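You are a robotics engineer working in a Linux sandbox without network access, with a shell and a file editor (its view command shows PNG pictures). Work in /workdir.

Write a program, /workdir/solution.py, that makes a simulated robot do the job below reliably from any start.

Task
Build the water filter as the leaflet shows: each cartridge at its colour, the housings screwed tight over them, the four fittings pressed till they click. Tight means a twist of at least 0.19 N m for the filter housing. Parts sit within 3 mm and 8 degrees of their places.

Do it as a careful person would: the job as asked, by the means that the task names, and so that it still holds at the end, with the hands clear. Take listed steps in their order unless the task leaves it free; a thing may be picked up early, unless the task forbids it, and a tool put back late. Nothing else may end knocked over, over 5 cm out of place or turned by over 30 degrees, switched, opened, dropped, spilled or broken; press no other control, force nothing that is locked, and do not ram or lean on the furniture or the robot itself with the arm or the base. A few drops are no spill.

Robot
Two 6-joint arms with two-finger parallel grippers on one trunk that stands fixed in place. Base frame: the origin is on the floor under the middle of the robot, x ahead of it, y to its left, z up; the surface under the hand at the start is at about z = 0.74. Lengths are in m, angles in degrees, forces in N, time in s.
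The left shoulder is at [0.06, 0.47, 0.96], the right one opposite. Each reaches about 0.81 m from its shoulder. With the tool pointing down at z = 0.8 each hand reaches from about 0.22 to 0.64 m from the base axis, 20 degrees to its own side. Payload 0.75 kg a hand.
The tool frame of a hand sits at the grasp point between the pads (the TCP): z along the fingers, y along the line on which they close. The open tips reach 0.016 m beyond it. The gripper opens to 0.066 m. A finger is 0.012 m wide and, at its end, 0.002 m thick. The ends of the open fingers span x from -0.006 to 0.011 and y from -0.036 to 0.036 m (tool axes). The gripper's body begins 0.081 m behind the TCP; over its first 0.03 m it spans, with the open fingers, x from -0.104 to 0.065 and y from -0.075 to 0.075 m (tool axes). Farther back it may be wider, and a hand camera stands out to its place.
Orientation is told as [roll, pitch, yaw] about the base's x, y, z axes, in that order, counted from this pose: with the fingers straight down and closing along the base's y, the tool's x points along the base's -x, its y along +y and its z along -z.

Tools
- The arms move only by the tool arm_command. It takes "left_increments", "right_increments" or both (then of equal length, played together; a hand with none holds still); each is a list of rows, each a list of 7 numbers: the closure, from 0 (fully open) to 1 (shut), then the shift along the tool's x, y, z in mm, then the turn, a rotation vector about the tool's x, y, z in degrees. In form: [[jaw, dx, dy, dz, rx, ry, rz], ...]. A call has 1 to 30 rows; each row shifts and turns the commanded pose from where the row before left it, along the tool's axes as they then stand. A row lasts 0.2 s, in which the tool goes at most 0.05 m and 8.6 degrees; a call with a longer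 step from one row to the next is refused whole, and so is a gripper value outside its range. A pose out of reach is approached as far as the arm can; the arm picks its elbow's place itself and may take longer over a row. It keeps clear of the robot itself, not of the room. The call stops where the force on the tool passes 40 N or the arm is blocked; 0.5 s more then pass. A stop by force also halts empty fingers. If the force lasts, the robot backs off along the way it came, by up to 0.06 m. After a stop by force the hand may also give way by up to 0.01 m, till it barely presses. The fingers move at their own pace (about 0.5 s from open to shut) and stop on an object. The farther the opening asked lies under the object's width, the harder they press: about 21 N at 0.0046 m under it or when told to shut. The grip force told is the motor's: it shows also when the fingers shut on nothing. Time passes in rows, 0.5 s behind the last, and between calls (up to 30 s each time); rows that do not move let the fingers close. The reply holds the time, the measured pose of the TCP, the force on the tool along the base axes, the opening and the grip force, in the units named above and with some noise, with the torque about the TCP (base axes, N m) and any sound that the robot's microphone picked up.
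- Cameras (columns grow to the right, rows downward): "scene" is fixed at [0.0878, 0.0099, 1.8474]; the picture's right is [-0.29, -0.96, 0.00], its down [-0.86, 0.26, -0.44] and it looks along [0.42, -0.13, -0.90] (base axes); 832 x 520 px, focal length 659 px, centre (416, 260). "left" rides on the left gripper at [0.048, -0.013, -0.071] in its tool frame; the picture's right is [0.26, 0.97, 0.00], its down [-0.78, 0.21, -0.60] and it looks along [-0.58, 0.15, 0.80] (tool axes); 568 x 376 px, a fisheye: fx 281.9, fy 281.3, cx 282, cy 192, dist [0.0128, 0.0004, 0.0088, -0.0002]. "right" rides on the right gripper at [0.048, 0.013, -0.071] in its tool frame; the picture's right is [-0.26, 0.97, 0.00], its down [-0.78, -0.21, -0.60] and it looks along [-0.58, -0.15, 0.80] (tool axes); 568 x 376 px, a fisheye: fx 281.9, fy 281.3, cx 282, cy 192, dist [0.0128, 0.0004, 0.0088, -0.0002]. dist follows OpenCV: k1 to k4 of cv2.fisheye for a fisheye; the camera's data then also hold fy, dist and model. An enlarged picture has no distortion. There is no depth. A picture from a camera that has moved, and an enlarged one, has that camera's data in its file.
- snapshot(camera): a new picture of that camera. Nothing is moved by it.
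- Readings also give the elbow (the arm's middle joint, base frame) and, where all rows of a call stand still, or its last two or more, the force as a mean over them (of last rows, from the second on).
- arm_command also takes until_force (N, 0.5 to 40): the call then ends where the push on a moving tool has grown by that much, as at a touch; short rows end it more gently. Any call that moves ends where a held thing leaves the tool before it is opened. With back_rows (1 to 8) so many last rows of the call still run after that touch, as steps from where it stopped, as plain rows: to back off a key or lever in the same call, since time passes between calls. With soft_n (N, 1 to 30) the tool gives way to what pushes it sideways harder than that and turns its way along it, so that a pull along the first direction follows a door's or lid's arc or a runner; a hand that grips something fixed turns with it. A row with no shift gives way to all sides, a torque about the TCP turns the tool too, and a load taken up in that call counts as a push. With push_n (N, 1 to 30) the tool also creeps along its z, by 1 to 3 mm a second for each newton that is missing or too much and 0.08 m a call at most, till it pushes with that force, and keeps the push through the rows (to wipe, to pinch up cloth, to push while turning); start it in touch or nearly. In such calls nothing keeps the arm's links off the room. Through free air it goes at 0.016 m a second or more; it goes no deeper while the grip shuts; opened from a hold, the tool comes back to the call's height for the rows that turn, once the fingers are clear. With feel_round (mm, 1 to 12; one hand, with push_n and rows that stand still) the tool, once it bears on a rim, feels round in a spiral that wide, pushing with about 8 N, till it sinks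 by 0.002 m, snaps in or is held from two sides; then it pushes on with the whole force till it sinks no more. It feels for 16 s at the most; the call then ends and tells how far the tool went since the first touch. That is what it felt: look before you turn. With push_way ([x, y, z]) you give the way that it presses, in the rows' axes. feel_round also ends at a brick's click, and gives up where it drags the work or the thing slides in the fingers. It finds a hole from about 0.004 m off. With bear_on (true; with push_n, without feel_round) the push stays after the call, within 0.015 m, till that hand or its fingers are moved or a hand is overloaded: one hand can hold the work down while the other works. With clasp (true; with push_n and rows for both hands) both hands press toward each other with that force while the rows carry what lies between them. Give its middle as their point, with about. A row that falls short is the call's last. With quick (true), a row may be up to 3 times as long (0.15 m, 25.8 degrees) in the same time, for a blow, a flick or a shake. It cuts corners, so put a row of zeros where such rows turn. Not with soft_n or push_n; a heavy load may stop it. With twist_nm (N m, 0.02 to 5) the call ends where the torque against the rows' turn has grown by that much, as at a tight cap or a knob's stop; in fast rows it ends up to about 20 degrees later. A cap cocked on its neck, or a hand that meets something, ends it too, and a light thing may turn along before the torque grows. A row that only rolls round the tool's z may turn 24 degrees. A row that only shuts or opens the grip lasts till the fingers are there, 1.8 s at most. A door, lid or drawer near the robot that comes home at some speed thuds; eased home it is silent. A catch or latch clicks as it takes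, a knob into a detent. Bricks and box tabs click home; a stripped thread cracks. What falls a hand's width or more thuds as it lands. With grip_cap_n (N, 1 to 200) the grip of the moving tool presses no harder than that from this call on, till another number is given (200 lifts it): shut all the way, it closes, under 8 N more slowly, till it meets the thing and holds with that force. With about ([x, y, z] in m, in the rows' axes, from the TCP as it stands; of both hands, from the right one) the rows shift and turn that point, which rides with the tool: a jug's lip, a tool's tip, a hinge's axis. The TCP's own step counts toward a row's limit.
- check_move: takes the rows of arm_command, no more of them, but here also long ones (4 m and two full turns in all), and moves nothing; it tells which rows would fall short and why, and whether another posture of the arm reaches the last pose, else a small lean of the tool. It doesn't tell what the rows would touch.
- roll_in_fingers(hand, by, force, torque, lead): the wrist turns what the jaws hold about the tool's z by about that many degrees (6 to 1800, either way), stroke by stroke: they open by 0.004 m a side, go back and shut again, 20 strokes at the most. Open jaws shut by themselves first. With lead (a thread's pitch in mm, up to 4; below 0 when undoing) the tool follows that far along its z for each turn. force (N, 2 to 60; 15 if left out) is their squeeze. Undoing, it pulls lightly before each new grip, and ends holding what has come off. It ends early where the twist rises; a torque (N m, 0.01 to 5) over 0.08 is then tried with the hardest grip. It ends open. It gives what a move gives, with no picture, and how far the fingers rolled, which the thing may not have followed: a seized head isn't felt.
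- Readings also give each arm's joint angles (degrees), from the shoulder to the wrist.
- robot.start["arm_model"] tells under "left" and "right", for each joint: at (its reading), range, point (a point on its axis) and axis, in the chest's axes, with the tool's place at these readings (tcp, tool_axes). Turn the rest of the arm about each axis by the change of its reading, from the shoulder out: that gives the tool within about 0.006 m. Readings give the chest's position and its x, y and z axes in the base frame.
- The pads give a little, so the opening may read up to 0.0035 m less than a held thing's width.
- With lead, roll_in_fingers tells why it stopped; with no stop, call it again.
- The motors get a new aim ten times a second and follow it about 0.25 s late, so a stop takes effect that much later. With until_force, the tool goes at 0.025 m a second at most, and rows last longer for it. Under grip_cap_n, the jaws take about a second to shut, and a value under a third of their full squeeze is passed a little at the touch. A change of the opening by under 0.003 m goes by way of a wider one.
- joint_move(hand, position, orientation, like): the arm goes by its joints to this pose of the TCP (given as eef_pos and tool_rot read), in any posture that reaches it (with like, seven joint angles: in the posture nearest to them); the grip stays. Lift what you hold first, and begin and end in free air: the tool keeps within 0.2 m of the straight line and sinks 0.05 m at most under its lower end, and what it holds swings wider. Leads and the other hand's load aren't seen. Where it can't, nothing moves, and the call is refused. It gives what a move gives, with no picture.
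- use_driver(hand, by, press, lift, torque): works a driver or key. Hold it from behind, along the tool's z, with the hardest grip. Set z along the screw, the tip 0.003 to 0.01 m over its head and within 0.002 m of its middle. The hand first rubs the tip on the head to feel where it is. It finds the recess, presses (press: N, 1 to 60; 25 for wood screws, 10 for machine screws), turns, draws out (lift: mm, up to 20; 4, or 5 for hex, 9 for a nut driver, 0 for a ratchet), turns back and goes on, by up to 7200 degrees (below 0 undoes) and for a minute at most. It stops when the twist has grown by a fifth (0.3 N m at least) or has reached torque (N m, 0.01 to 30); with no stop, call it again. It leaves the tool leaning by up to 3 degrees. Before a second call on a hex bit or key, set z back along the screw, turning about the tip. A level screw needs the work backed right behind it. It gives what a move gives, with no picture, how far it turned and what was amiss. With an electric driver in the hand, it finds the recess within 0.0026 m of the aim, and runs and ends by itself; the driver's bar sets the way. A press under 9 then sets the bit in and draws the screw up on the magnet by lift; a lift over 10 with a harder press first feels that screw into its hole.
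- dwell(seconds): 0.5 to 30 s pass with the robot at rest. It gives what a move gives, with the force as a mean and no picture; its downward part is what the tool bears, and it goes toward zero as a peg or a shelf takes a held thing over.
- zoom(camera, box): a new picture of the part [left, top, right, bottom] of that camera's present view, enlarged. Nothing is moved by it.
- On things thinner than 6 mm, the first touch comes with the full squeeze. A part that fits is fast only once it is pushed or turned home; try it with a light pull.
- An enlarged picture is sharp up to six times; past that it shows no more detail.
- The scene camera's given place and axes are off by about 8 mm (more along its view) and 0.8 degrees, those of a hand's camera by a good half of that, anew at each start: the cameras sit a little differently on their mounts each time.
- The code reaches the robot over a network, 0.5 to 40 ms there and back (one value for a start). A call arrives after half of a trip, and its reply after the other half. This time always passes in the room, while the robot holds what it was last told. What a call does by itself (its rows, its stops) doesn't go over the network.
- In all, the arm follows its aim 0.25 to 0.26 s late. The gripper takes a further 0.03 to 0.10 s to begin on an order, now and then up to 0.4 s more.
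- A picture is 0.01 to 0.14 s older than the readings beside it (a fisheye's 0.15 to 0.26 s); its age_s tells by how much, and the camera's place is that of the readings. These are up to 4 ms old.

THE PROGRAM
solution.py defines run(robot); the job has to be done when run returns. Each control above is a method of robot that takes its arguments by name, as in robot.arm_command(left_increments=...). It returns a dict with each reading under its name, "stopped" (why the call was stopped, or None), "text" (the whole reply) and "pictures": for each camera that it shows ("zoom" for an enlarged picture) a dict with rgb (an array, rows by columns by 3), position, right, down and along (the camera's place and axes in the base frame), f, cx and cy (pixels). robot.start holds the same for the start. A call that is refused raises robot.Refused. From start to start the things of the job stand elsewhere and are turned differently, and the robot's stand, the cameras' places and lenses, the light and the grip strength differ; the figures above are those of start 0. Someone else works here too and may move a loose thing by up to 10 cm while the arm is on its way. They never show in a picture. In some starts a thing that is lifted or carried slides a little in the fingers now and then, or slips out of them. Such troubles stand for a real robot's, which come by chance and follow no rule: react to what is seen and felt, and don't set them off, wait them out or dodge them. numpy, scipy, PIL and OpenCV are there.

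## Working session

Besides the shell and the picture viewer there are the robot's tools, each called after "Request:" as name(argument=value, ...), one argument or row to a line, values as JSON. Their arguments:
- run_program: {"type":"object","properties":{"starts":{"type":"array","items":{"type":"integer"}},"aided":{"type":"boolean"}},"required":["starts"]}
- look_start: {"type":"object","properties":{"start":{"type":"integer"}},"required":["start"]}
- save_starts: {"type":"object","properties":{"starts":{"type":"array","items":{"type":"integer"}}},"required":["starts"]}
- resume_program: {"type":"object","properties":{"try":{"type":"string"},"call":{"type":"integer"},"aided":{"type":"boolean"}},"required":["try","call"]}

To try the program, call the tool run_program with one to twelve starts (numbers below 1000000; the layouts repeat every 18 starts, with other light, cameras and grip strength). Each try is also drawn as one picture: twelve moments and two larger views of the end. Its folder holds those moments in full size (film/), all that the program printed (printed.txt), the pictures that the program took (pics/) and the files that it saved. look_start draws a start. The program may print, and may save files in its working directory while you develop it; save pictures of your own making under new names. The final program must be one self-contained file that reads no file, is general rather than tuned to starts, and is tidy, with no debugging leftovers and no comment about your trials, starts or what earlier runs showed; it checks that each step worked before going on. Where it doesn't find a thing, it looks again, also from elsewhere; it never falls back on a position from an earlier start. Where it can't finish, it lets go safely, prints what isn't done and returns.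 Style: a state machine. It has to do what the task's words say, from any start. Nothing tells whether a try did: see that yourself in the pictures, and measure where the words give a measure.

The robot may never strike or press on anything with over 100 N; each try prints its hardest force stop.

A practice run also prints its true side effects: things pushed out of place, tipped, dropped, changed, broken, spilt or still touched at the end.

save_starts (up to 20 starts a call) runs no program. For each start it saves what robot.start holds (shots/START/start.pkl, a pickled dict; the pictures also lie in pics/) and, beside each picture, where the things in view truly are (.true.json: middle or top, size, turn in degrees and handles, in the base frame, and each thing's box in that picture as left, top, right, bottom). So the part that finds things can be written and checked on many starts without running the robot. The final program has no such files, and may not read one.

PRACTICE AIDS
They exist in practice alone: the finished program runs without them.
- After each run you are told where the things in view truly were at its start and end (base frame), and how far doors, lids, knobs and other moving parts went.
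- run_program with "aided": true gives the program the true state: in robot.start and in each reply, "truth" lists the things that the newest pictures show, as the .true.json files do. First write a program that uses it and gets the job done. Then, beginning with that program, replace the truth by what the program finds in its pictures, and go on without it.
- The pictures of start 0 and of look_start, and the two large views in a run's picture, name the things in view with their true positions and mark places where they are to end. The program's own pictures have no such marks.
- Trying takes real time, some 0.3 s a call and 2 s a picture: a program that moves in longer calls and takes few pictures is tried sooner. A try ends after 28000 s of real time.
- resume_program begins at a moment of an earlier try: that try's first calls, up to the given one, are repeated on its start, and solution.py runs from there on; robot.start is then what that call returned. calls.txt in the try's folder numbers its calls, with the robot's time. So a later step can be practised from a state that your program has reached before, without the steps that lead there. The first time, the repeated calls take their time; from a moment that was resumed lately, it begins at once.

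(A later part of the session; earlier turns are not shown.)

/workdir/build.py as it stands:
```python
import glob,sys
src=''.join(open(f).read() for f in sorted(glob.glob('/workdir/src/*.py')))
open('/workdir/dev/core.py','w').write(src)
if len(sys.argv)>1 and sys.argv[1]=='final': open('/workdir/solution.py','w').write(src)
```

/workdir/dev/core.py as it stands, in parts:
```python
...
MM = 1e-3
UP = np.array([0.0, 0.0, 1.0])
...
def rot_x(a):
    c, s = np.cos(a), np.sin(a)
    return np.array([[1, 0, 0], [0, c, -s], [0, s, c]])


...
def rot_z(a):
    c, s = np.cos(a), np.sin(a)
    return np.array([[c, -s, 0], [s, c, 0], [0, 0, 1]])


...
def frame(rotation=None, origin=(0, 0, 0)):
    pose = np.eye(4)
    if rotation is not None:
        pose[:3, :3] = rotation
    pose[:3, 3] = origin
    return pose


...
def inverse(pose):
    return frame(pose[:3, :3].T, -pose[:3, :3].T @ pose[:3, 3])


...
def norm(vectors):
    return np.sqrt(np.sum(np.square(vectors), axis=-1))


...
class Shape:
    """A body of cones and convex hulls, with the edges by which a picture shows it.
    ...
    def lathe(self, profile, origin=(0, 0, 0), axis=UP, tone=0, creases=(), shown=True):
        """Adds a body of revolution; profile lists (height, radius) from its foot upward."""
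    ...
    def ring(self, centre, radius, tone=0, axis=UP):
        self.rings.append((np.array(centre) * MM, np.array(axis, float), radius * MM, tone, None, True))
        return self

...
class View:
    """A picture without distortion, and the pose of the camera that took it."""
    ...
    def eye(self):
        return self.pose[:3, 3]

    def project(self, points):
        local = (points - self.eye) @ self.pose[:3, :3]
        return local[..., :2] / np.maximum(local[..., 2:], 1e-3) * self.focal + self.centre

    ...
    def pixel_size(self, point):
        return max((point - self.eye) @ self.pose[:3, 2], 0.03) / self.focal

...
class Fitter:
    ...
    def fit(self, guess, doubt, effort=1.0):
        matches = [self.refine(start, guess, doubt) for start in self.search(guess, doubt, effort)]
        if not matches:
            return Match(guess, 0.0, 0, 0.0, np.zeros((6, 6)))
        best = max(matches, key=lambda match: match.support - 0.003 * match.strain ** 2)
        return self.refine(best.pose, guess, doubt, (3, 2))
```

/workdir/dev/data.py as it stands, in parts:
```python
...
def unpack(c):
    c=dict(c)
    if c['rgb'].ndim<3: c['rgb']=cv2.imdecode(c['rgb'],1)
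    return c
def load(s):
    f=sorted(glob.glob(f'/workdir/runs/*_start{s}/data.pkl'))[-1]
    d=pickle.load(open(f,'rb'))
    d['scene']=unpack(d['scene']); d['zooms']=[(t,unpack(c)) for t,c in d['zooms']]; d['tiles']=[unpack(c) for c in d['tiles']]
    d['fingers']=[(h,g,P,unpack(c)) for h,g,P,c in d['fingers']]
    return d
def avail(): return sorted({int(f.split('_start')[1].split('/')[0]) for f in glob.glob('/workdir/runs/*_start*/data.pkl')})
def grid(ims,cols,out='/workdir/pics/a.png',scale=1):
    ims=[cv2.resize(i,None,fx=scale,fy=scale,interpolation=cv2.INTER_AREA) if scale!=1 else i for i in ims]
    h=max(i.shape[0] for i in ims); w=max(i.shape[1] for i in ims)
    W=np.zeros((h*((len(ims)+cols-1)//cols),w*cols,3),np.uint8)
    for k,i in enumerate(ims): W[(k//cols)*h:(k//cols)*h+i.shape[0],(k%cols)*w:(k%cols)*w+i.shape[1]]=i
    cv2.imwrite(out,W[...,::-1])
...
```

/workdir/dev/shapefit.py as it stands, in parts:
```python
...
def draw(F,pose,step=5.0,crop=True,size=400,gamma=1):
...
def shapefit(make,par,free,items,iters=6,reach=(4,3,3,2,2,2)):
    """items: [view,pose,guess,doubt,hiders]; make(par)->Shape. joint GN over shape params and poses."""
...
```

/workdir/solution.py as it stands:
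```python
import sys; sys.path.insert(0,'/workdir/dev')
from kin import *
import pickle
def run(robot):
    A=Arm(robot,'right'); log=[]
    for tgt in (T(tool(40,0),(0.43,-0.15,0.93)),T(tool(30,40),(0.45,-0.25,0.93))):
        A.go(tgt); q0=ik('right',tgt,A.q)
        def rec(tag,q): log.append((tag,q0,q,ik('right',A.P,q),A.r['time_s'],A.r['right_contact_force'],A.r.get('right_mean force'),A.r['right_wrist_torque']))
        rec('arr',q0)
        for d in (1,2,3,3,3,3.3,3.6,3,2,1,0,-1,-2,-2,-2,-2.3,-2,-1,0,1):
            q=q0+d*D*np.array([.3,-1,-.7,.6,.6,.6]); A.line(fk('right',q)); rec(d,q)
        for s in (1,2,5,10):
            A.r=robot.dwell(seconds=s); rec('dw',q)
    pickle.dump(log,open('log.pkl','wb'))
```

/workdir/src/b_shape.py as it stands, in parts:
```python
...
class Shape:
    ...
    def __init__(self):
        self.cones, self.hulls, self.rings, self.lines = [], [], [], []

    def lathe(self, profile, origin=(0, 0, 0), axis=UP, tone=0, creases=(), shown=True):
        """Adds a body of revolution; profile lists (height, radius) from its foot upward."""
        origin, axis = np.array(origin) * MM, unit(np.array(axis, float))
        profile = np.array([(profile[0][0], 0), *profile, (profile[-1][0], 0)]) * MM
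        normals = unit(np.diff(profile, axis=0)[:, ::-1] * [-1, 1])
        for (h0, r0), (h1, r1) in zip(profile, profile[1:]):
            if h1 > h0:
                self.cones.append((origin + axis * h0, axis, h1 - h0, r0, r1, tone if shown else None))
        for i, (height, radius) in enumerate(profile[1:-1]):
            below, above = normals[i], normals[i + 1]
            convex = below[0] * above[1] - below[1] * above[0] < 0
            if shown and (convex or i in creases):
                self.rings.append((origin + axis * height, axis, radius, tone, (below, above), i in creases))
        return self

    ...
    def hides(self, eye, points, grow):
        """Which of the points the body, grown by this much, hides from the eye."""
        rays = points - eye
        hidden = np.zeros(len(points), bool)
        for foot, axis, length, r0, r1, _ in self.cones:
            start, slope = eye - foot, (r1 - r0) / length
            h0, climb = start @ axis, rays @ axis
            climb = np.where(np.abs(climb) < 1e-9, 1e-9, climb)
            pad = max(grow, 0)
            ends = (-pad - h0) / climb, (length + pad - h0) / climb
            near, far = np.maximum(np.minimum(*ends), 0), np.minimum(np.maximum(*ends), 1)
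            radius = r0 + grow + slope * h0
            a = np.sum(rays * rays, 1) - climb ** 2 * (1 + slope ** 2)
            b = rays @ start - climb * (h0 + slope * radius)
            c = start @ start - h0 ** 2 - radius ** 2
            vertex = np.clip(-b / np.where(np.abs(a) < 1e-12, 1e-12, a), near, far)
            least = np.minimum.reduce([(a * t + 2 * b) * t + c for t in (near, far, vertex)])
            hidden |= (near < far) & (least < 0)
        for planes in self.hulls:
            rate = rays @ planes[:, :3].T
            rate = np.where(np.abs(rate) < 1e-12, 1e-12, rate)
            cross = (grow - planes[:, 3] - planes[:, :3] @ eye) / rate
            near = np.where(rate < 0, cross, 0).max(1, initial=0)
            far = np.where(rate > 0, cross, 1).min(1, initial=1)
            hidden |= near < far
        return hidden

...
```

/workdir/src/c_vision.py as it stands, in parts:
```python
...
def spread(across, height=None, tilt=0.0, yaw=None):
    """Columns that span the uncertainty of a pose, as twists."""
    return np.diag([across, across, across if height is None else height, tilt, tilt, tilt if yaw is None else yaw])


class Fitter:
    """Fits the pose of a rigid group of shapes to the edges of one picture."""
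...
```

```bash
cd /workdir
cd dev && cat > crops.py <<'EOF'
from core import *
import data,pickle,sys
def crops(name,size=250,hand=True,scene=True,n=99):
    out=[]
    if hand:
      for s in (2,6,8,10,15):
        log,truth=pickle.load(open(f'../runs/007_start{s}/calib.pkl','rb'))
        for h,tag,cmd,r,c in log:
            if isinstance(tag,dict) and name in tag['name']:
                out.append(cv2.resize(data.unpack(c)['rgb'],(size,size),interpolation=cv2.INTER_AREA))
    if scene:
      for s in data.avail():
        for t,c in data.load(s)['zooms']:
            if name in t['name']:
                v=View(c); p=v.project(np.array(t['centre'])); k=size/(max(t['size'])*1.25+0.02)*v.pixel_size(np.array(t['centre']))
                g=cv2.GaussianBlur(c['rgb'],(0,0),max(.3,.4/k))
                out.append(cv2.warpAffine(g,np.array([[k,0,size/2-k*p[0]],[0,k,size/2-k*p[1]]]),(size,size),flags=cv2.INTER_CUBIC))
    return out[:n]
if __name__=='__main__':
    for s in (2,6,8,10,15):
        log,truth=pickle.load(open(f'../runs/007_start{s}/calib.pkl','rb'))
        print(s,[(h[0],tag['name'][:6],int(c['f'])) for h,tag,cmd,r,c in log if isinstance(tag,dict)])
    ims=[]
    for n in ('stopper','knob','elbow','spout'): ims+=crops(n,300,n=5)
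    data.grid(ims,5)
EOF
python3 crops.py
```

```text
2 [('r', 'filter', 900), ('r', 'spout', 662), ('r', 'filter', 759), ('l', 'spout', 839), ('l', 'spout', 737), ('l', 'vent s', 1495), ('l', 'spout', 717), ('l', 'spout', 718), ('l', 'sedime', 786)]
6 [('r', 'carbon', 938), ('r', 'tap kn', 1497), ('r', 'inlet ', 1472), ('r', 'fine c', 1015), ('r', 'inlet ', 1361), ('r', 'vent s', 1570), ('l', 'carbon', 883), ('l', 'carbon', 794), ('l', 'fine c', 885), ('l', 'carbon', 759), ('l', 'carbon', 880)]
8 [('r', 'filter', 825), ('r', 'inlet ', 1459), ('r', 'inlet ', 1466), ('r', 'tap kn', 1618), ('r', 'fine c', 909), ('r', 'filter', 732), ('r', 'spout', 841), ('r', 'spout', 880), ('l', 'sedime', 857), ('l', 'fine c', 988), ('l', 'carbon', 783), ('l', 'sedime', 793), ('l', 'tap kn', 1526)]
10 [('r', 'vent s', 1663), ('r', 'tap kn', 1674), ('r', 'spout', 775), ('r', 'sedime', 873), ('r', 'spout', 834), ('r', 'vent s', 1570), ('r', 'fine c', 995), ('l', 'sedime', 805), ('l', 'filter', 865), ('l', 'fine c', 905)]
15 [('r', 'filter', 790), ('r', 'filter', 673), ('r', 'filter', 671), ('r', 'inlet ', 1411), ('r', 'sedime', 956), ('r', 'spout', 806), ('r', 'spout', 692), ('l', 'fine c', 892), ('l', 'sedime', 881), ('l', 'fine c', 807), ('l', 'inlet ', 1367)]
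```

View /workdir/pics/a.png

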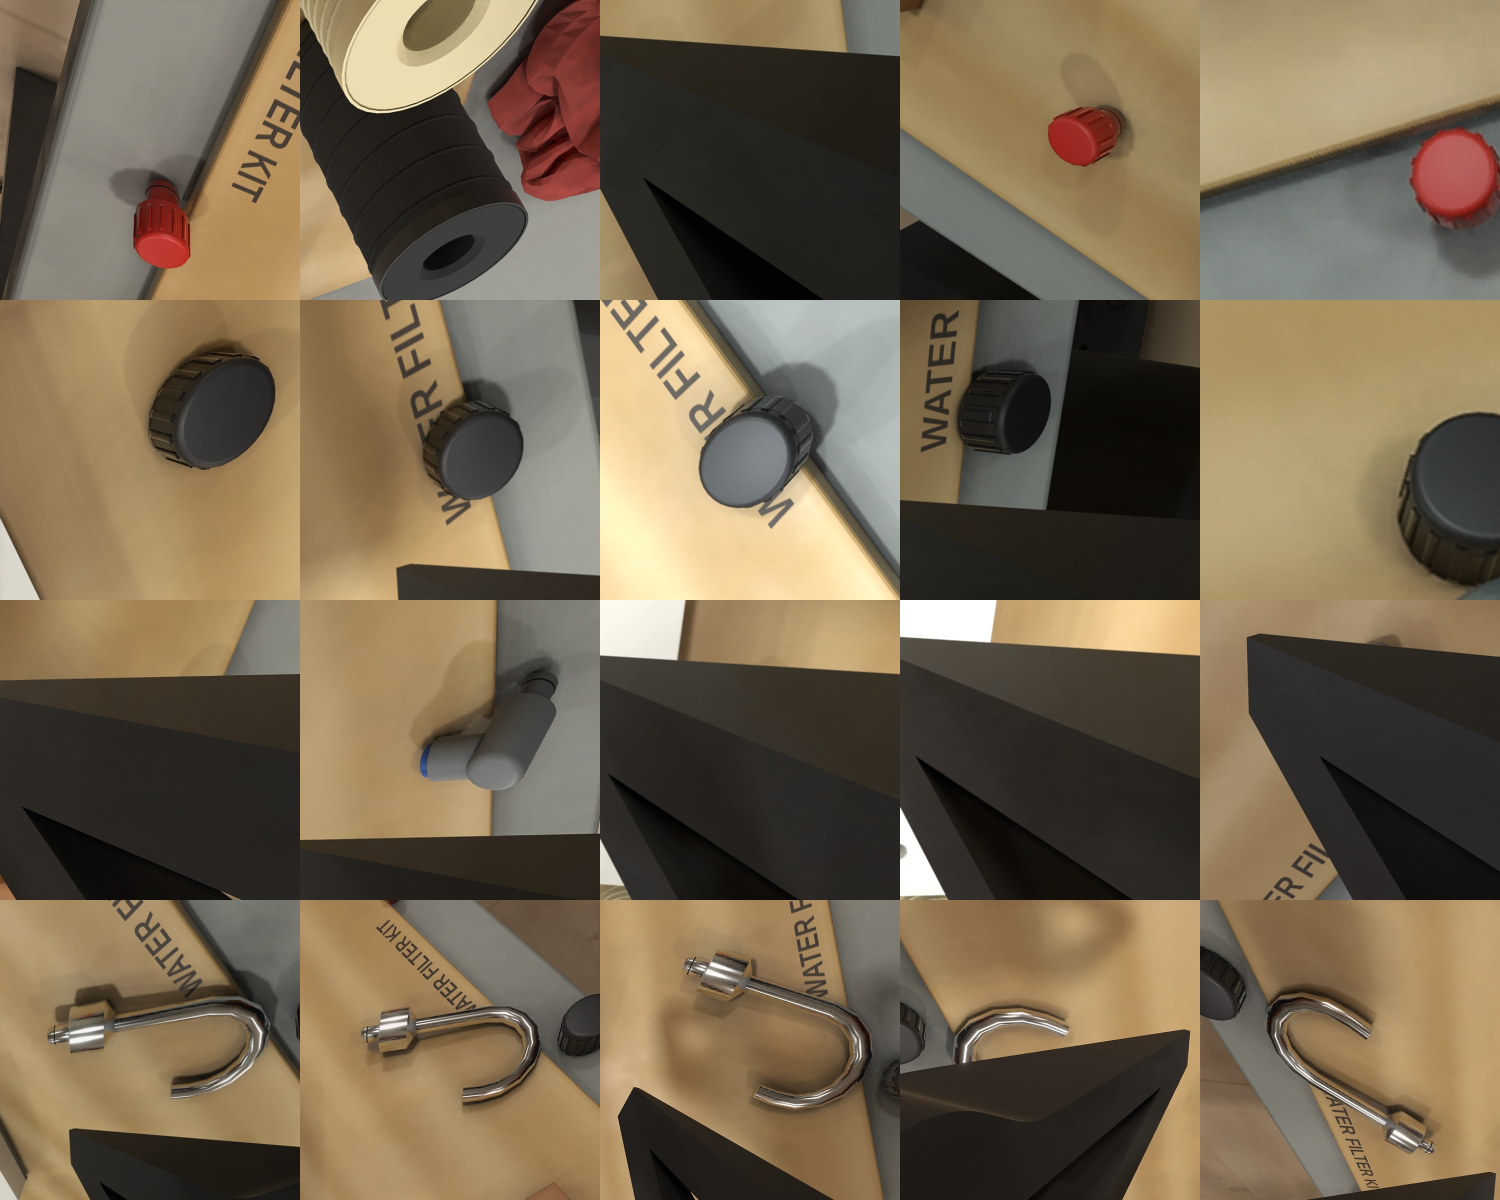

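```bash
cd /workdir/dev && cat > fit_parts.py <<'EOF'
from shapefit import *
import pickle,sys,time
def stem(p): return [(0,p['r0']),(p['c0'],p['rs']),(p['hs'],p['rs'])]
def stopper(p): return Shape().lathe(stem(p)+[(p['h1'],p['r']),(p['h2'],p['r']),(p['h'],p['rt'])],creases=(5,))
def knob(p): return Shape().lathe([(0,p['r0']),(p['h1'],p['r']),(p['h2'],p['r']),(p['h'],p['rt'])],tone=-1)
def elbow(p):
    S=Shape().lathe(stem(p)+[(p['hs']+.01,p['rb']),(p['h1'],p['r']),(p['h2'],p['r']),(p['h'],p['rt'])])
    return S.lathe([(0,p['rn']),(p['n1'],p['rn']),(p['n1']+.01,p['rc']),(p['n2'],p['rc'])],(0,0,p['hn']),(1,0,0),creases=(2,))
def spout(p):
    S=Shape().lathe(stem(p)+[(p['hs']+.01,p['r']),(p['h1'],p['r']),(p['h2'],p['r2']),(p['h2']+.01,p['rt']),(p['ha'],p['rt'])])
    a=np.arange(9)*np.pi/8; pts=np.c_[p['R']*(1-np.cos(a)),0*a,p['ha']+p['Rz']*np.sin(a)]
    pts=np.vstack([pts,[2*p['R']+p['dx'],0,p['he']]])
    for u,v in zip(pts,pts[1:]): S.lathe([(0,p['rt']),(norm(v-u),p['rt'])],u,v-u)
    del S.rings[-18:-1]
    return S
def cart(p): return Shape().lathe([(0,p['r']),(p['h'],p['r'])],creases=(0,1)).ring((0,0,p['h']),p['rc'])
def housing(p): return Shape().lathe([(0,p['rr']),(p['h1'],p['rr']),(p['h1']+.01,p['r']),(p['h2'],p['r']),(p['h3'],p['r3']),(p['h'],p['rt'])],creases=(1,))
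st=dict(r0=3.5,c0=1.5,rs=4.8,hs=12.5)
P={'stopper':(stopper,dict(st,h1=16,r=8,h2=28,h=29,rt=7),'h1 r h2 h rt rs hs'),
 'knob':(knob,dict(r0=12,h1=1,r=12.8,h2=17.5,h=19,rt=11.5),'r0 r h2 h rt'),
 'elbow':(elbow,dict(st,rb=8,h1=13.5,r=9,h2=38,h=39,rt=8,rn=7.7,n1=22.5,rc=6,n2=25,hn=31),'r0 rs hs rb r h2 h rt rn n1 rc n2 hn'),
 'spout':(spout,dict(st,r=12.5,h1=29,h2=35,r2=6,rt=4.7,ha=80,R=26,Rz=26,dx=0,he=72),'r0 rs hs r h1 h2 r2 rt ha R Rz dx he'),
 'cartridge':(cart,dict(r=19.3,h=92,rc=8.5),'r h rc'),
 'housing':(housing,dict(rr=28,h1=14.5,r=26,h2=100,h3=108,r3=23,h=111,rt=18),'rr h1 r h2 h3 r3 h rt')}
def views(name):
    for s in data.avail():
        for t,c in data.load(s)['zooms']:
            if name in t['name']: yield t,View(c),0
    for s in (2,6,8,10,15):
        log,truth=pickle.load(open(f'../runs/007_start{s}/calib.pkl','rb'))
        for h,tag,cmd,r,c in log:
            if isinstance(tag,dict) and name in tag['name']: yield tag,View(data.unpack(c)),1
if __name__=='__main__':
  ims=[]
  for name in sys.argv[1:]:
    make,par,free=P[name]; S=make(par); items=[]
    mid=np.array({'elbow':(8,0,19.5),'spout':(22,0,55)}.get(name,(0,0,par.get('h',0)/2)))*MM
    for t,v,hand in views(name):
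        lying=t['tilt']>45
        if not lying and t['tilt']>3: continue
        Rs=[rot_z(y)@rot_x(c*np.pi/2) for y in np.arange(12)*np.pi/6 for c in (1,-1)] if lying else [np.eye(3)]
        if lying and name=='housing': Rs=Rs[::2]
        db=spread(.008,.004,.06 if lying else .02,.2 if lying else .02)
        F=Fitter(v,[(S,np.eye(4))],mid)
        ms=[(F.fit(frame(R,t['centre']-R@mid),db,1 if lying else 2)) for R in Rs]
        m=max(ms,key=lambda m:m.support*(m.count>60))
        if m.support>.45 and m.count>60: items.append([v,m.pose,m.pose,spread(.004,.002,.06 if lying else .015),()])
    items=items[-22:]
    par=shapefit(make,par,free.split(),items,reach=(5,4,3,3,3,2)); par=shapefit(make,par,free.split(),items,iters=4,reach=(3,2,2,2))
    ims+=[draw(Fitter(i[0],[(make(par),np.eye(4))],mid),i[1],size=380,step=7) for i in (items[0],items[5],items[-3],items[-1])]
  data.grid(ims,4,out='/workdir/pics/%s.png'%sys.argv[1])
EOF
(timeout 560 python3 fit_parts.py stopper knob elbow > /tmp/a.txt 2>&1 &  timeout 560 python3 fit_parts.py spout cartridge housing > /tmp/b.txt 2>&1; wait; cat /tmp/a.txt /tmp/b.txt)
```

```text
h1=15.82(0.09) r=8.20(0.01) h2=26.50(0.11) h=28.88(0.10) rt=7.21(0.01) rs=4.75(0.02) hs=12.50(3.00) | support [0.62 0.61 0.82 0.79 0.83 0.7  0.75 0.66 0.69 0.74 0.71 0.57 0.69 0.81
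 0.69 0.65]
h1=15.82(0.09) r=8.19(0.01) h2=26.34(0.11) h=28.73(0.09) rt=7.21(0.01) rs=4.71(0.02) hs=12.50(3.00) | support [0.62 0.63 0.83 0.79 0.83 0.68 0.79 0.62 0.7  0.75 0.71 0.59 0.7  0.82
 0.69 0.63]
r0=11.93(3.00) r=13.14(0.01) h2=17.06(0.08) h=19.00(3.00) rt=11.50(3.00) | support [0.66 0.87 0.74 0.75 0.83 0.69 0.82 0.75 0.7  0.76 0.74 0.65 0.62 0.68
 0.75]
r0=11.93(3.00) r=13.18(0.01) h2=16.71(0.07) h=19.01(0.38) rt=11.53(0.22) | support [0.69 0.88 0.71 0.72 0.86 0.71 0.8  0.8  0.74 0.78 0.77 0.66 0.58 0.63
 0.76]
r0=3.73(0.06) rs=4.99(0.01) hs=13.27(0.04) rb=8.83(0.06) r=8.97(0.01) h2=37.12(0.07) h=38.93(0.05) rt=7.42(0.07) rn=7.52(0.01) n1=21.84(0.03) rc=5.80(0.02) n2=24.98(0.03) hn=30.24(0.04) | support [0.79 0.87 0.72 0.62 0.87 0.84 0.81 0.85 0.9  0.85 0.88 0.81 0.89 0.84]
r0=3.86(0.07) rs=4.99(0.02) hs=13.20(0.05) rb=8.86(0.05) r=8.97(0.01) h2=37.01(0.07) h=38.83(0.05) rt=7.39(0.07) rn=7.52(0.01) n1=21.83(0.03) rc=5.79(0.02) n2=24.97(0.03) hn=30.14(0.05) | support [0.79 0.87 0.72 0.62 0.87 0.85 0.8  0.85 0.9  0.86 0.87 0.8  0.9  0.85]
r0=3.72(0.08) rs=4.75(0.02) hs=12.32(0.04) r=12.43(0.01) h1=29.71(0.05) h2=35.15(0.06) r2=5.33(0.08) rt=4.37(0.00) ha=79.85(0.07) R=26.01(0.02) Rz=25.84(0.04) dx=0.28(0.04) he=71.04(0.07) | support [0.69 0.56 0.47 0.55 0.63 0.6  0.59 0.6  0.5  0.59 0.59 0.46 0.7  0.63
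 0.69 0.58 0.58 0.55 0.65 0.6  0.61 0.62]
r0=3.78(0.08) rs=4.86(0.02) hs=12.26(0.04) r=12.46(0.01) h1=29.73(0.05) h2=35.06(0.06) r2=5.34(0.08) rt=4.36(0.00) ha=79.76(0.07) R=26.05(0.02) Rz=25.92(0.04) dx=0.13(0.04) he=71.00(0.07) | support [0.69 0.57 0.47 0.56 0.63 0.6  0.6  0.63 0.49 0.6  0.6  0.47 0.69 0.66
 0.7  0.59 0.59 0.55 0.65 0.62 0.61 0.6 ]
r=19.40(0.02) h=91.09(0.09) rc=8.74(0.01) | support [0.91 0.69 0.92 0.89 0.67 0.86 0.85 0.85 0.89 0.89 0.65 0.85 0.78 0.9
 0.72 0.78 0.71 0.9  0.77 0.71 0.75 0.67]
r=19.42(0.02) h=91.12(0.09) rc=8.75(0.01) | support [0.91 0.68 0.92 0.89 0.72 0.87 0.84 0.85 0.88 0.89 0.65 0.85 0.78 0.9
 0.72 0.78 0.71 0.91 0.78 0.71 0.75 0.67]
rr=27.97(0.01) h1=14.36(0.04) r=26.14(0.01) h2=98.41(0.09) h3=107.65(0.06) r3=23.05(0.04) h=110.94(0.42) rt=18.25(0.66) | support [0.55 0.57 0.62 0.62 0.57 0.57 0.58 0.58 0.54 0.56 0.56 0.55 0.59 0.58
 0.55 0.52 0.52 0.52 0.53 0.57 0.57 0.56]
rr=27.97(0.01) h1=14.13(0.04) r=26.12(0.01) h2=97.92(0.08) h3=107.52(0.08) r3=22.87(0.04) h=110.90(0.74) rt=17.88(1.15) | support [0.56 0.57 0.62 0.63 0.58 0.58 0.58 0.59 0.55 0.57 0.57 0.56 0.59 0.59
 0.54 0.53 0.57 0.52 0.54 0.58 0.58 0.57]
```

View /workdir/pics/stopper.png

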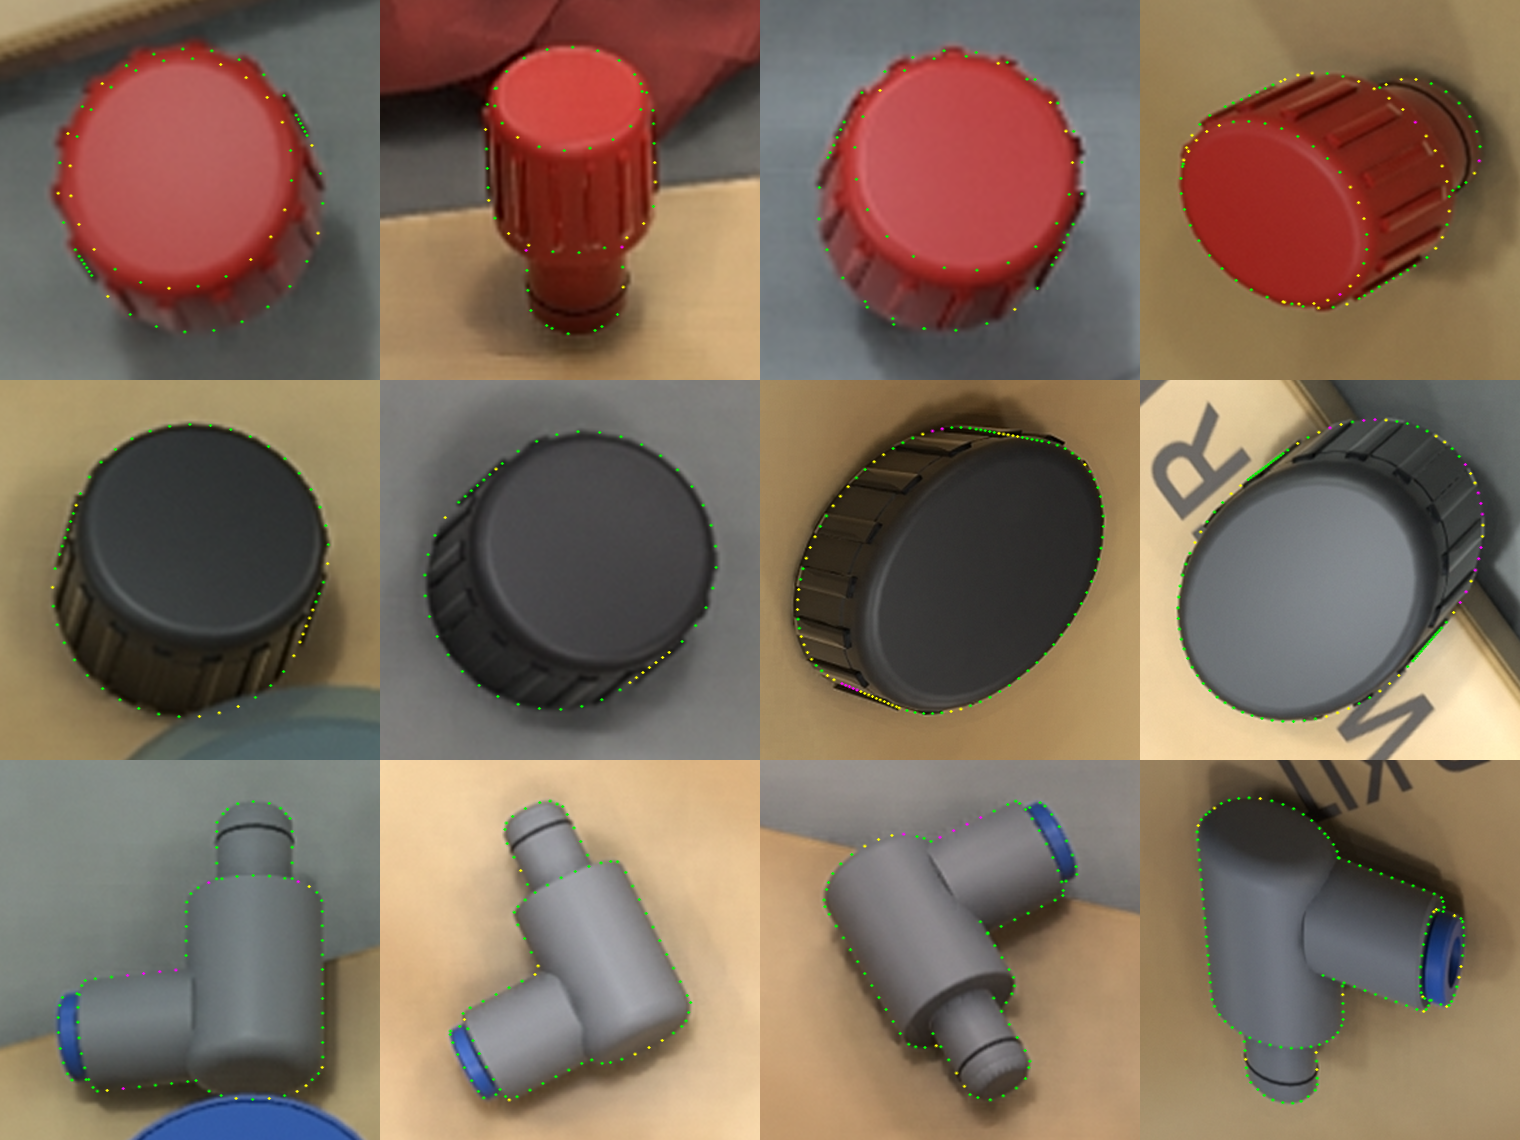

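View /workdir/pics/spout.png

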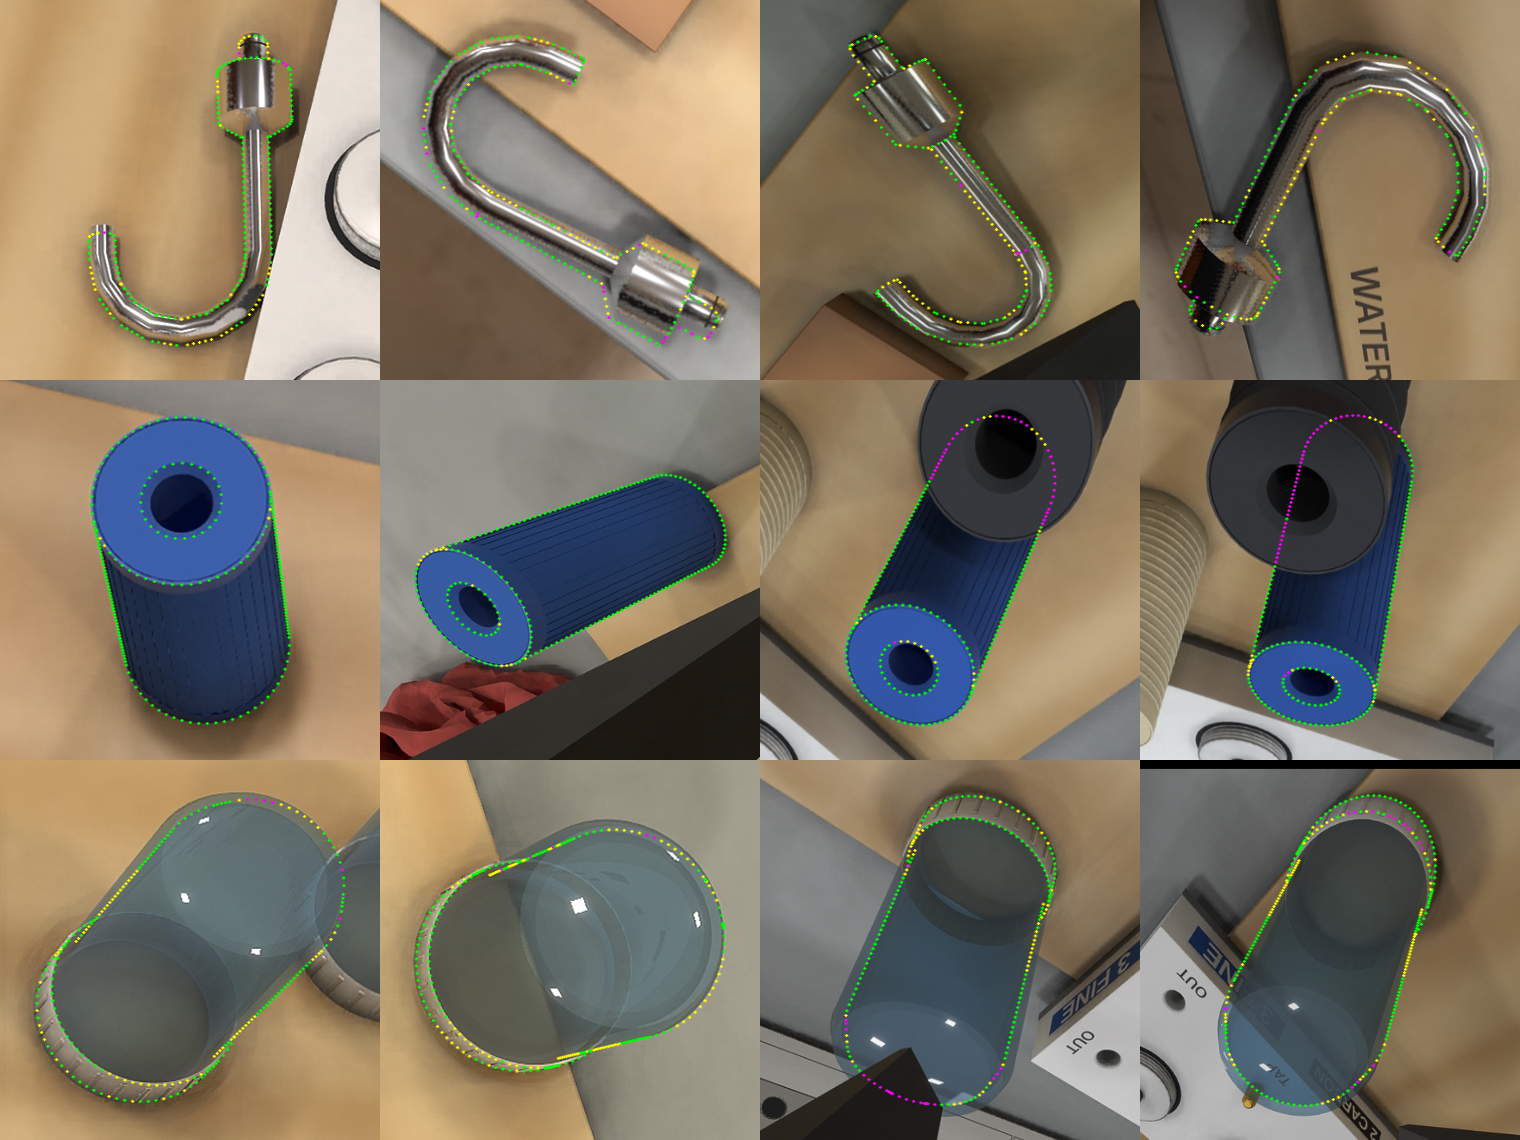

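```bash
cd /workdir/dev && python3 - <<'EOF'
from fit_parts import *
ims=[]
for s in (1,4,17):
    for t,c in data.load(s)['zooms']:
        if 'housing' in t['name'] and t['tilt']>45:
            v=View(c); p=v.project(np.array(t['centre'])); k=500/0.135*v.pixel_size(np.array(t['centre']))
            im=cv2.warpAffine(c['rgb'],np.array([[k,0,250-k*p[0]],[0,k,250-k*p[1]]]),(500,500),flags=cv2.INTER_CUBIC)
            ims.append(np.clip((im.astype(float)-50)*1.7,0,255).astype(np.uint8))
n=0
for t,v,hand in views('spout'):
    if hand and n in (0,3,8): ims.append(cv2.resize(v.rgb,(500,500),interpolation=cv2.INTER_AREA))
    n+=hand
data.grid(ims,3)
EOF
```

```text
(no output)
```

View /workdir/pics/a.png

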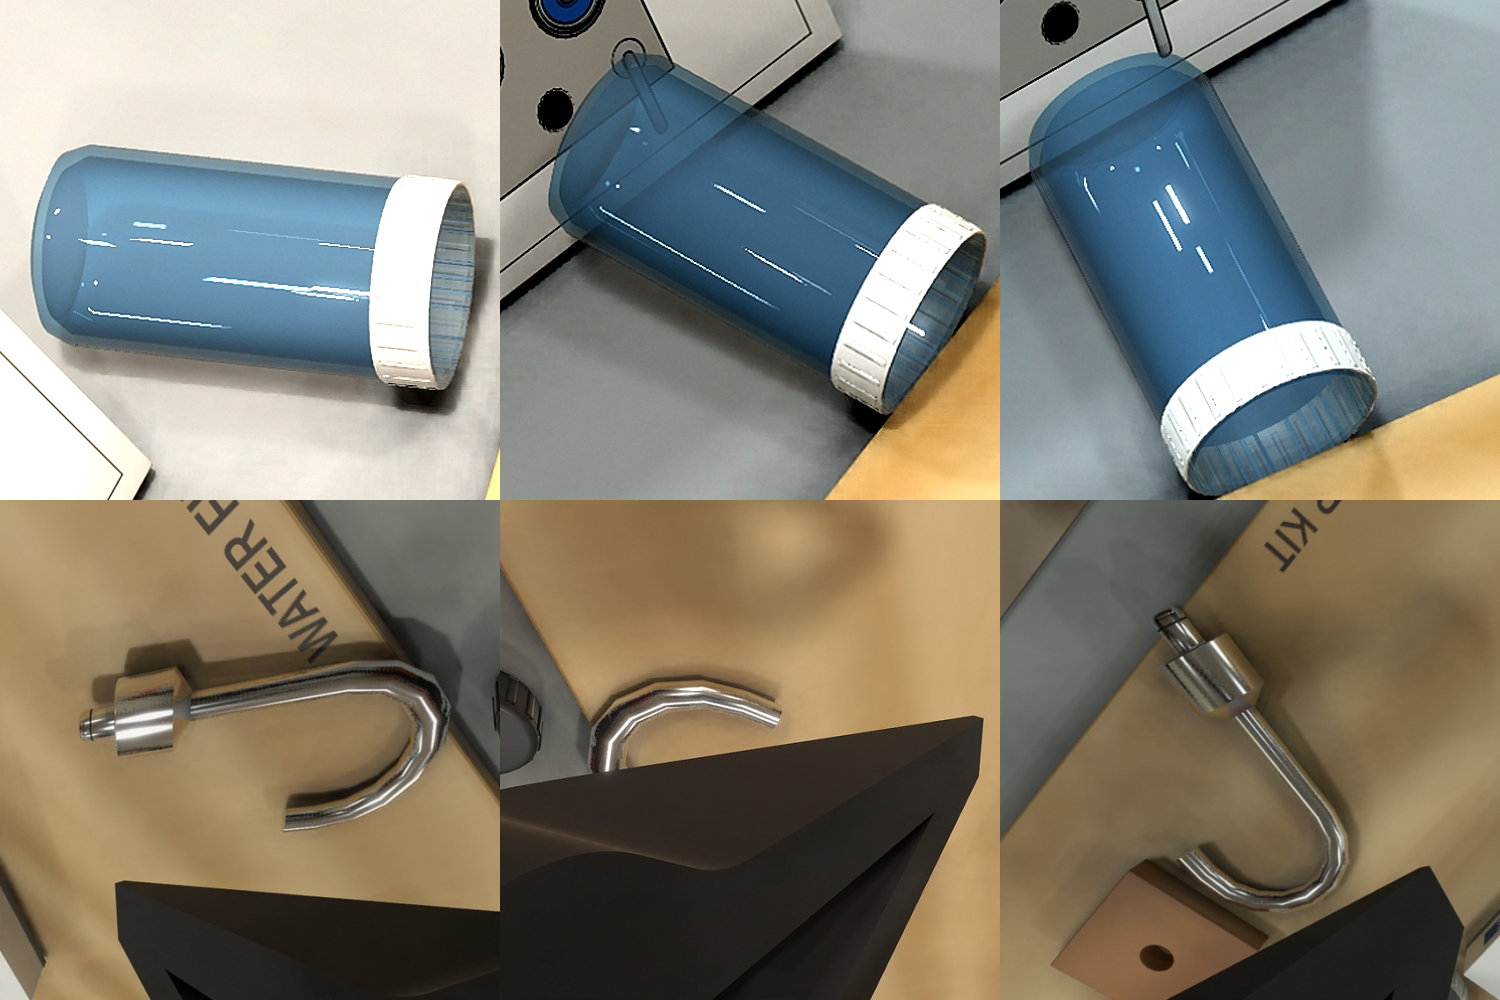

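```bash
cd /workdir && python3 - <<'EOF'
s=open('src/b_shape.py').read()
s=s.replace('''        self.cones, self.hulls, self.rings, self.lines = [], [], [], []

    def lathe(self, profile, origin=(0, 0, 0), axis=UP, tone=0, creases=(), shown=True):''','''        self.cones, self.opaque, self.hulls, self.rings, self.lines = [], [], [], [], []

    def lathe(self, profile, origin=(0, 0, 0), axis=UP, tone=0, creases=(), shown=True, clear=False):''')
s=s.replace('''                self.cones.append((origin + axis * h0, axis, h1 - h0, r0, r1, tone if shown else None))
''','''                self.cones.append((origin + axis * h0, axis, h1 - h0, r0, r1, tone if shown else None))
                self.opaque += [] if clear else self.cones[-1:]
''')
s=s.replace('''        for foot, axis, length, r0, r1, _ in self.cones:
            start, slope''','''        for foot, axis, length, r0, r1, _ in self.opaque:
            start, slope''')
open('src/b_shape.py','w').write(s)
s=open('dev/fit_parts.py').read()
a=s.index("    a=np.arange(9)"); b=s.index("def cart")
s=s[:a]+'''    a=np.arange(9)*p['A']/26/8; pts=np.c_[p['R']*(1-np.cos(a)),0*a,p['ha']+p['Rz']*np.sin(a)]
    for u,v in zip(pts,pts[1:]): S.lathe([(0,p['rt']),(norm(v-u),p['rt'])],u,v-u)
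    del S.rings[-17:-1]
    return S
'''+s[b:]
a=s.index("def housing"); b=s.index("st=dict")
s=s[:a]+'''def housing(p):
    S=Shape().lathe([(0,p['rr']),(p['h1'],p['rr'])],creases=(1,))
    S.lathe([(p['h1'],p['r']),(p['h2'],p['r2']),(p['h3'],p['r3']),(p['h'],p['rt'])],clear=True)
    return S.lathe([(p['h1'],p['i']),(p['g2'],p['i2']),(p['g3'],p['i3'])])
'''+s[b:]
s=s.replace("ha=80,R=26,Rz=26,dx=0,he=72),'r0 rs hs r h1 h2 r2 rt ha R Rz dx he')","ha=80,R=26,Rz=26,A=90),'r0 rs hs r h1 h2 r2 rt ha R Rz A')")
s=s.replace("dict(rr=28,h1=14.5,r=26,h2=100,h3=108,r3=23,h=111,rt=18),'rr h1 r h2 h3 r3 h rt'","dict(rr=28,h1=14.3,r=26.5,r2=26.5,h2=104,h3=109,r3=23.5,h=111,rt=18,i=23.7,i2=23.7,g2=103,g3=108,i3=19),'rr h1 r r2 h2 h3 r3 h rt i i2 g2 g3 i3'")
open('dev/fit_parts.py','w').write(s)
EOF
python3 build.py; cd dev; (timeout 560 python3 fit_parts.py spout > /tmp/a.txt 2>&1 &  timeout 560 python3 fit_parts.py housing > /tmp/b.txt 2>&1; wait; cat /tmp/a.txt /tmp/b.txt); python3 -c "
import cv2,numpy as np
cv2.imwrite('../pics/a.png',np.vstack([cv2.imread('../pics/spout.png'),cv2.imread('../pics/housing.png')]))"
```

```text
r0=3.41(0.09) rs=4.81(0.02) hs=12.25(0.04) r=12.40(0.01) h1=29.32(0.05) h2=34.84(0.06) r2=5.67(0.08) rt=4.34(0.00) ha=78.97(0.07) R=26.11(0.02) Rz=26.46(0.05) A=89.86(0.06) | support [0.68 0.56 0.46 0.48 0.65 0.5  0.5  0.53 0.5  0.53 0.55 0.45 0.61 0.56
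 0.63 0.57 0.74 0.61 0.67 0.57 0.63 0.55]
r0=3.41(0.10) rs=4.83(0.02) hs=12.19(0.04) r=12.41(0.01) h1=29.53(0.06) h2=34.80(0.06) r2=5.53(0.08) rt=4.32(0.00) ha=78.85(0.08) R=26.12(0.02) Rz=26.50(0.05) A=89.84(0.05) | support [0.68 0.57 0.46 0.49 0.64 0.5  0.5  0.53 0.5  0.54 0.56 0.46 0.63 0.56
 0.68 0.58 0.75 0.6  0.67 0.57 0.68 0.61]
rr=27.57(0.01) h1=16.56(0.03) r=27.01(0.01) r2=26.96(0.01) h2=101.18(0.06) h3=107.01(0.05) r3=24.52(0.03) h=110.71(0.57) rt=17.89(0.98) i=24.00(0.01) i2=23.94(0.01) g2=101.09(0.05) g3=105.90(0.09) i3=20.70(0.08) | support [0.72 0.68 0.73 0.76 0.75 0.69 0.68 0.68 0.5  0.7  0.72 0.6  0.69 0.72
 0.74 0.69 0.74 0.63 0.61 0.68 0.75 0.73]
rr=27.29(0.01) h1=17.20(0.03) r=27.03(0.01) r2=26.88(0.01) h2=100.99(0.05) h3=106.77(0.05) r3=24.44(0.03) h=110.56(1.15) rt=17.53(2.08) i=23.91(0.01) i2=23.90(0.01) g2=100.81(0.04) g3=105.69(0.09) i3=20.60(0.08) | support [0.74 0.71 0.75 0.79 0.76 0.71 0.71 0.68 0.56 0.7  0.73 0.64 0.69 0.73
 0.76 0.66 0.75 0.64 0.62 0.7  0.76 0.74]
```

View /workdir/pics/a.png

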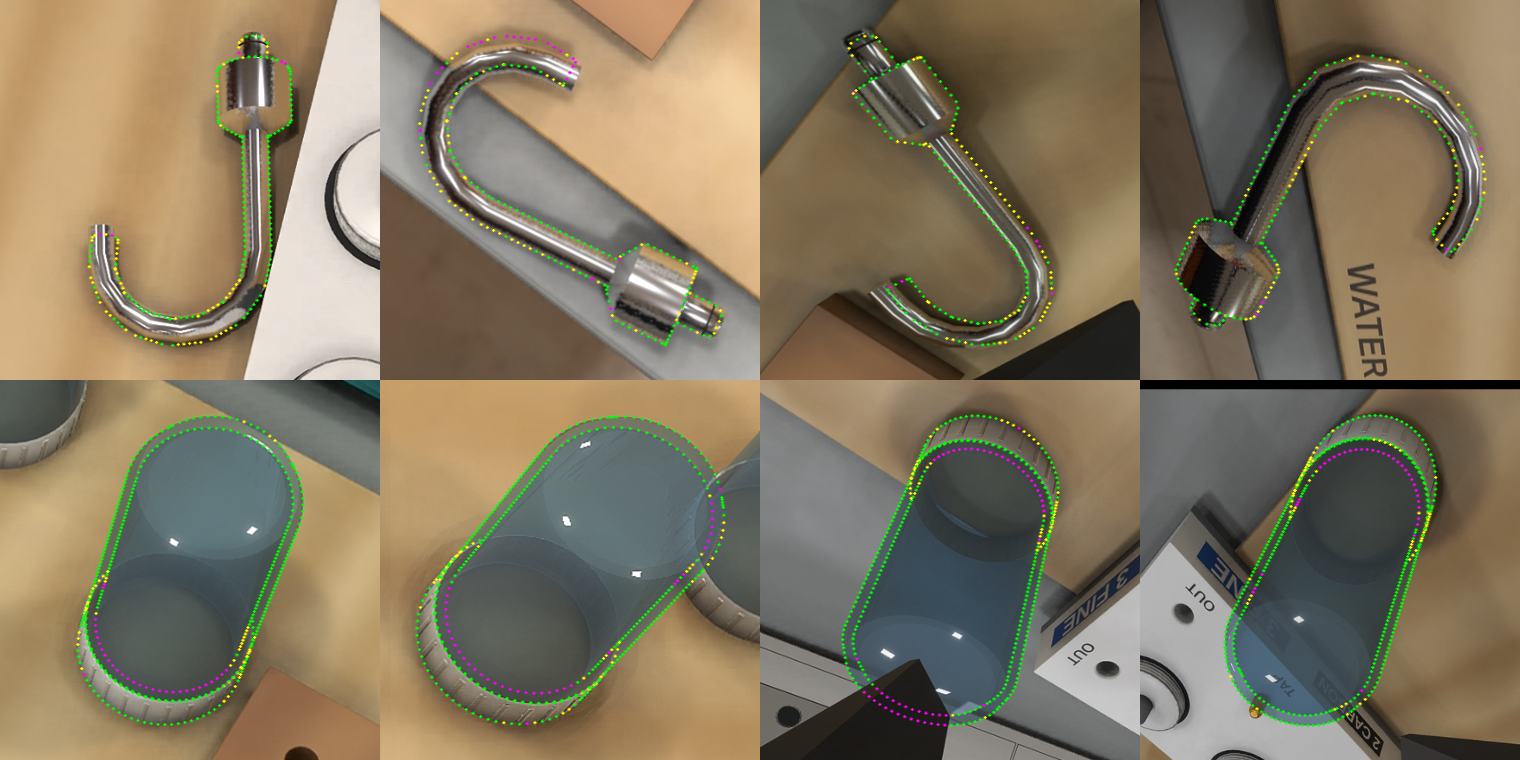

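```bash
cd /workdir
cd dev && python3 - <<'EOF'
from core import *
import data
d=data.load(0); ims=[]
for h,g,P,c in d['fingers']:
    v=View(c); print(h,g,c['f'],c['cx'],c['cy'],np.round((inverse(P)@v.pose)[:3,3]*1000,1))
    im=(255*(c['rgb']/255.)**0.5).astype(np.uint8)
    v.pose=inverse(P)@v.pose
    for sy in (1,-1):
        for x in (-0.006,0,0.006):
            for z in (0.016,0,-0.02):
                p=v.project(np.array([x,sy*g/2,z])); cv2.circle(im,tuple(np.int32(p)),2,(255,0,0) if z==0.016 else (0,255,0),-1)
    ims.append(im)
data.grid(ims[:6],3,scale=.88)
EOF
```

```text
left 0.0661 428.0 279.1 277.2 [ 48.1 -12.5 -71.3]
right 0.0658 428.0 279.1 277.2 [ 47.8  12.4 -71. ]
left 0.0332 428.0 279.1 277.2 [ 48.1 -12.4 -71.4]
right 0.0328 428.0 279.1 277.2 [ 47.9  12.5 -70.9]
left 0.0 428.0 279.1 277.2 [ 48.1 -12.4 -71.3]
right 0.0 428.0 279.1 277.2 [ 47.7  12.6 -71.1]
```

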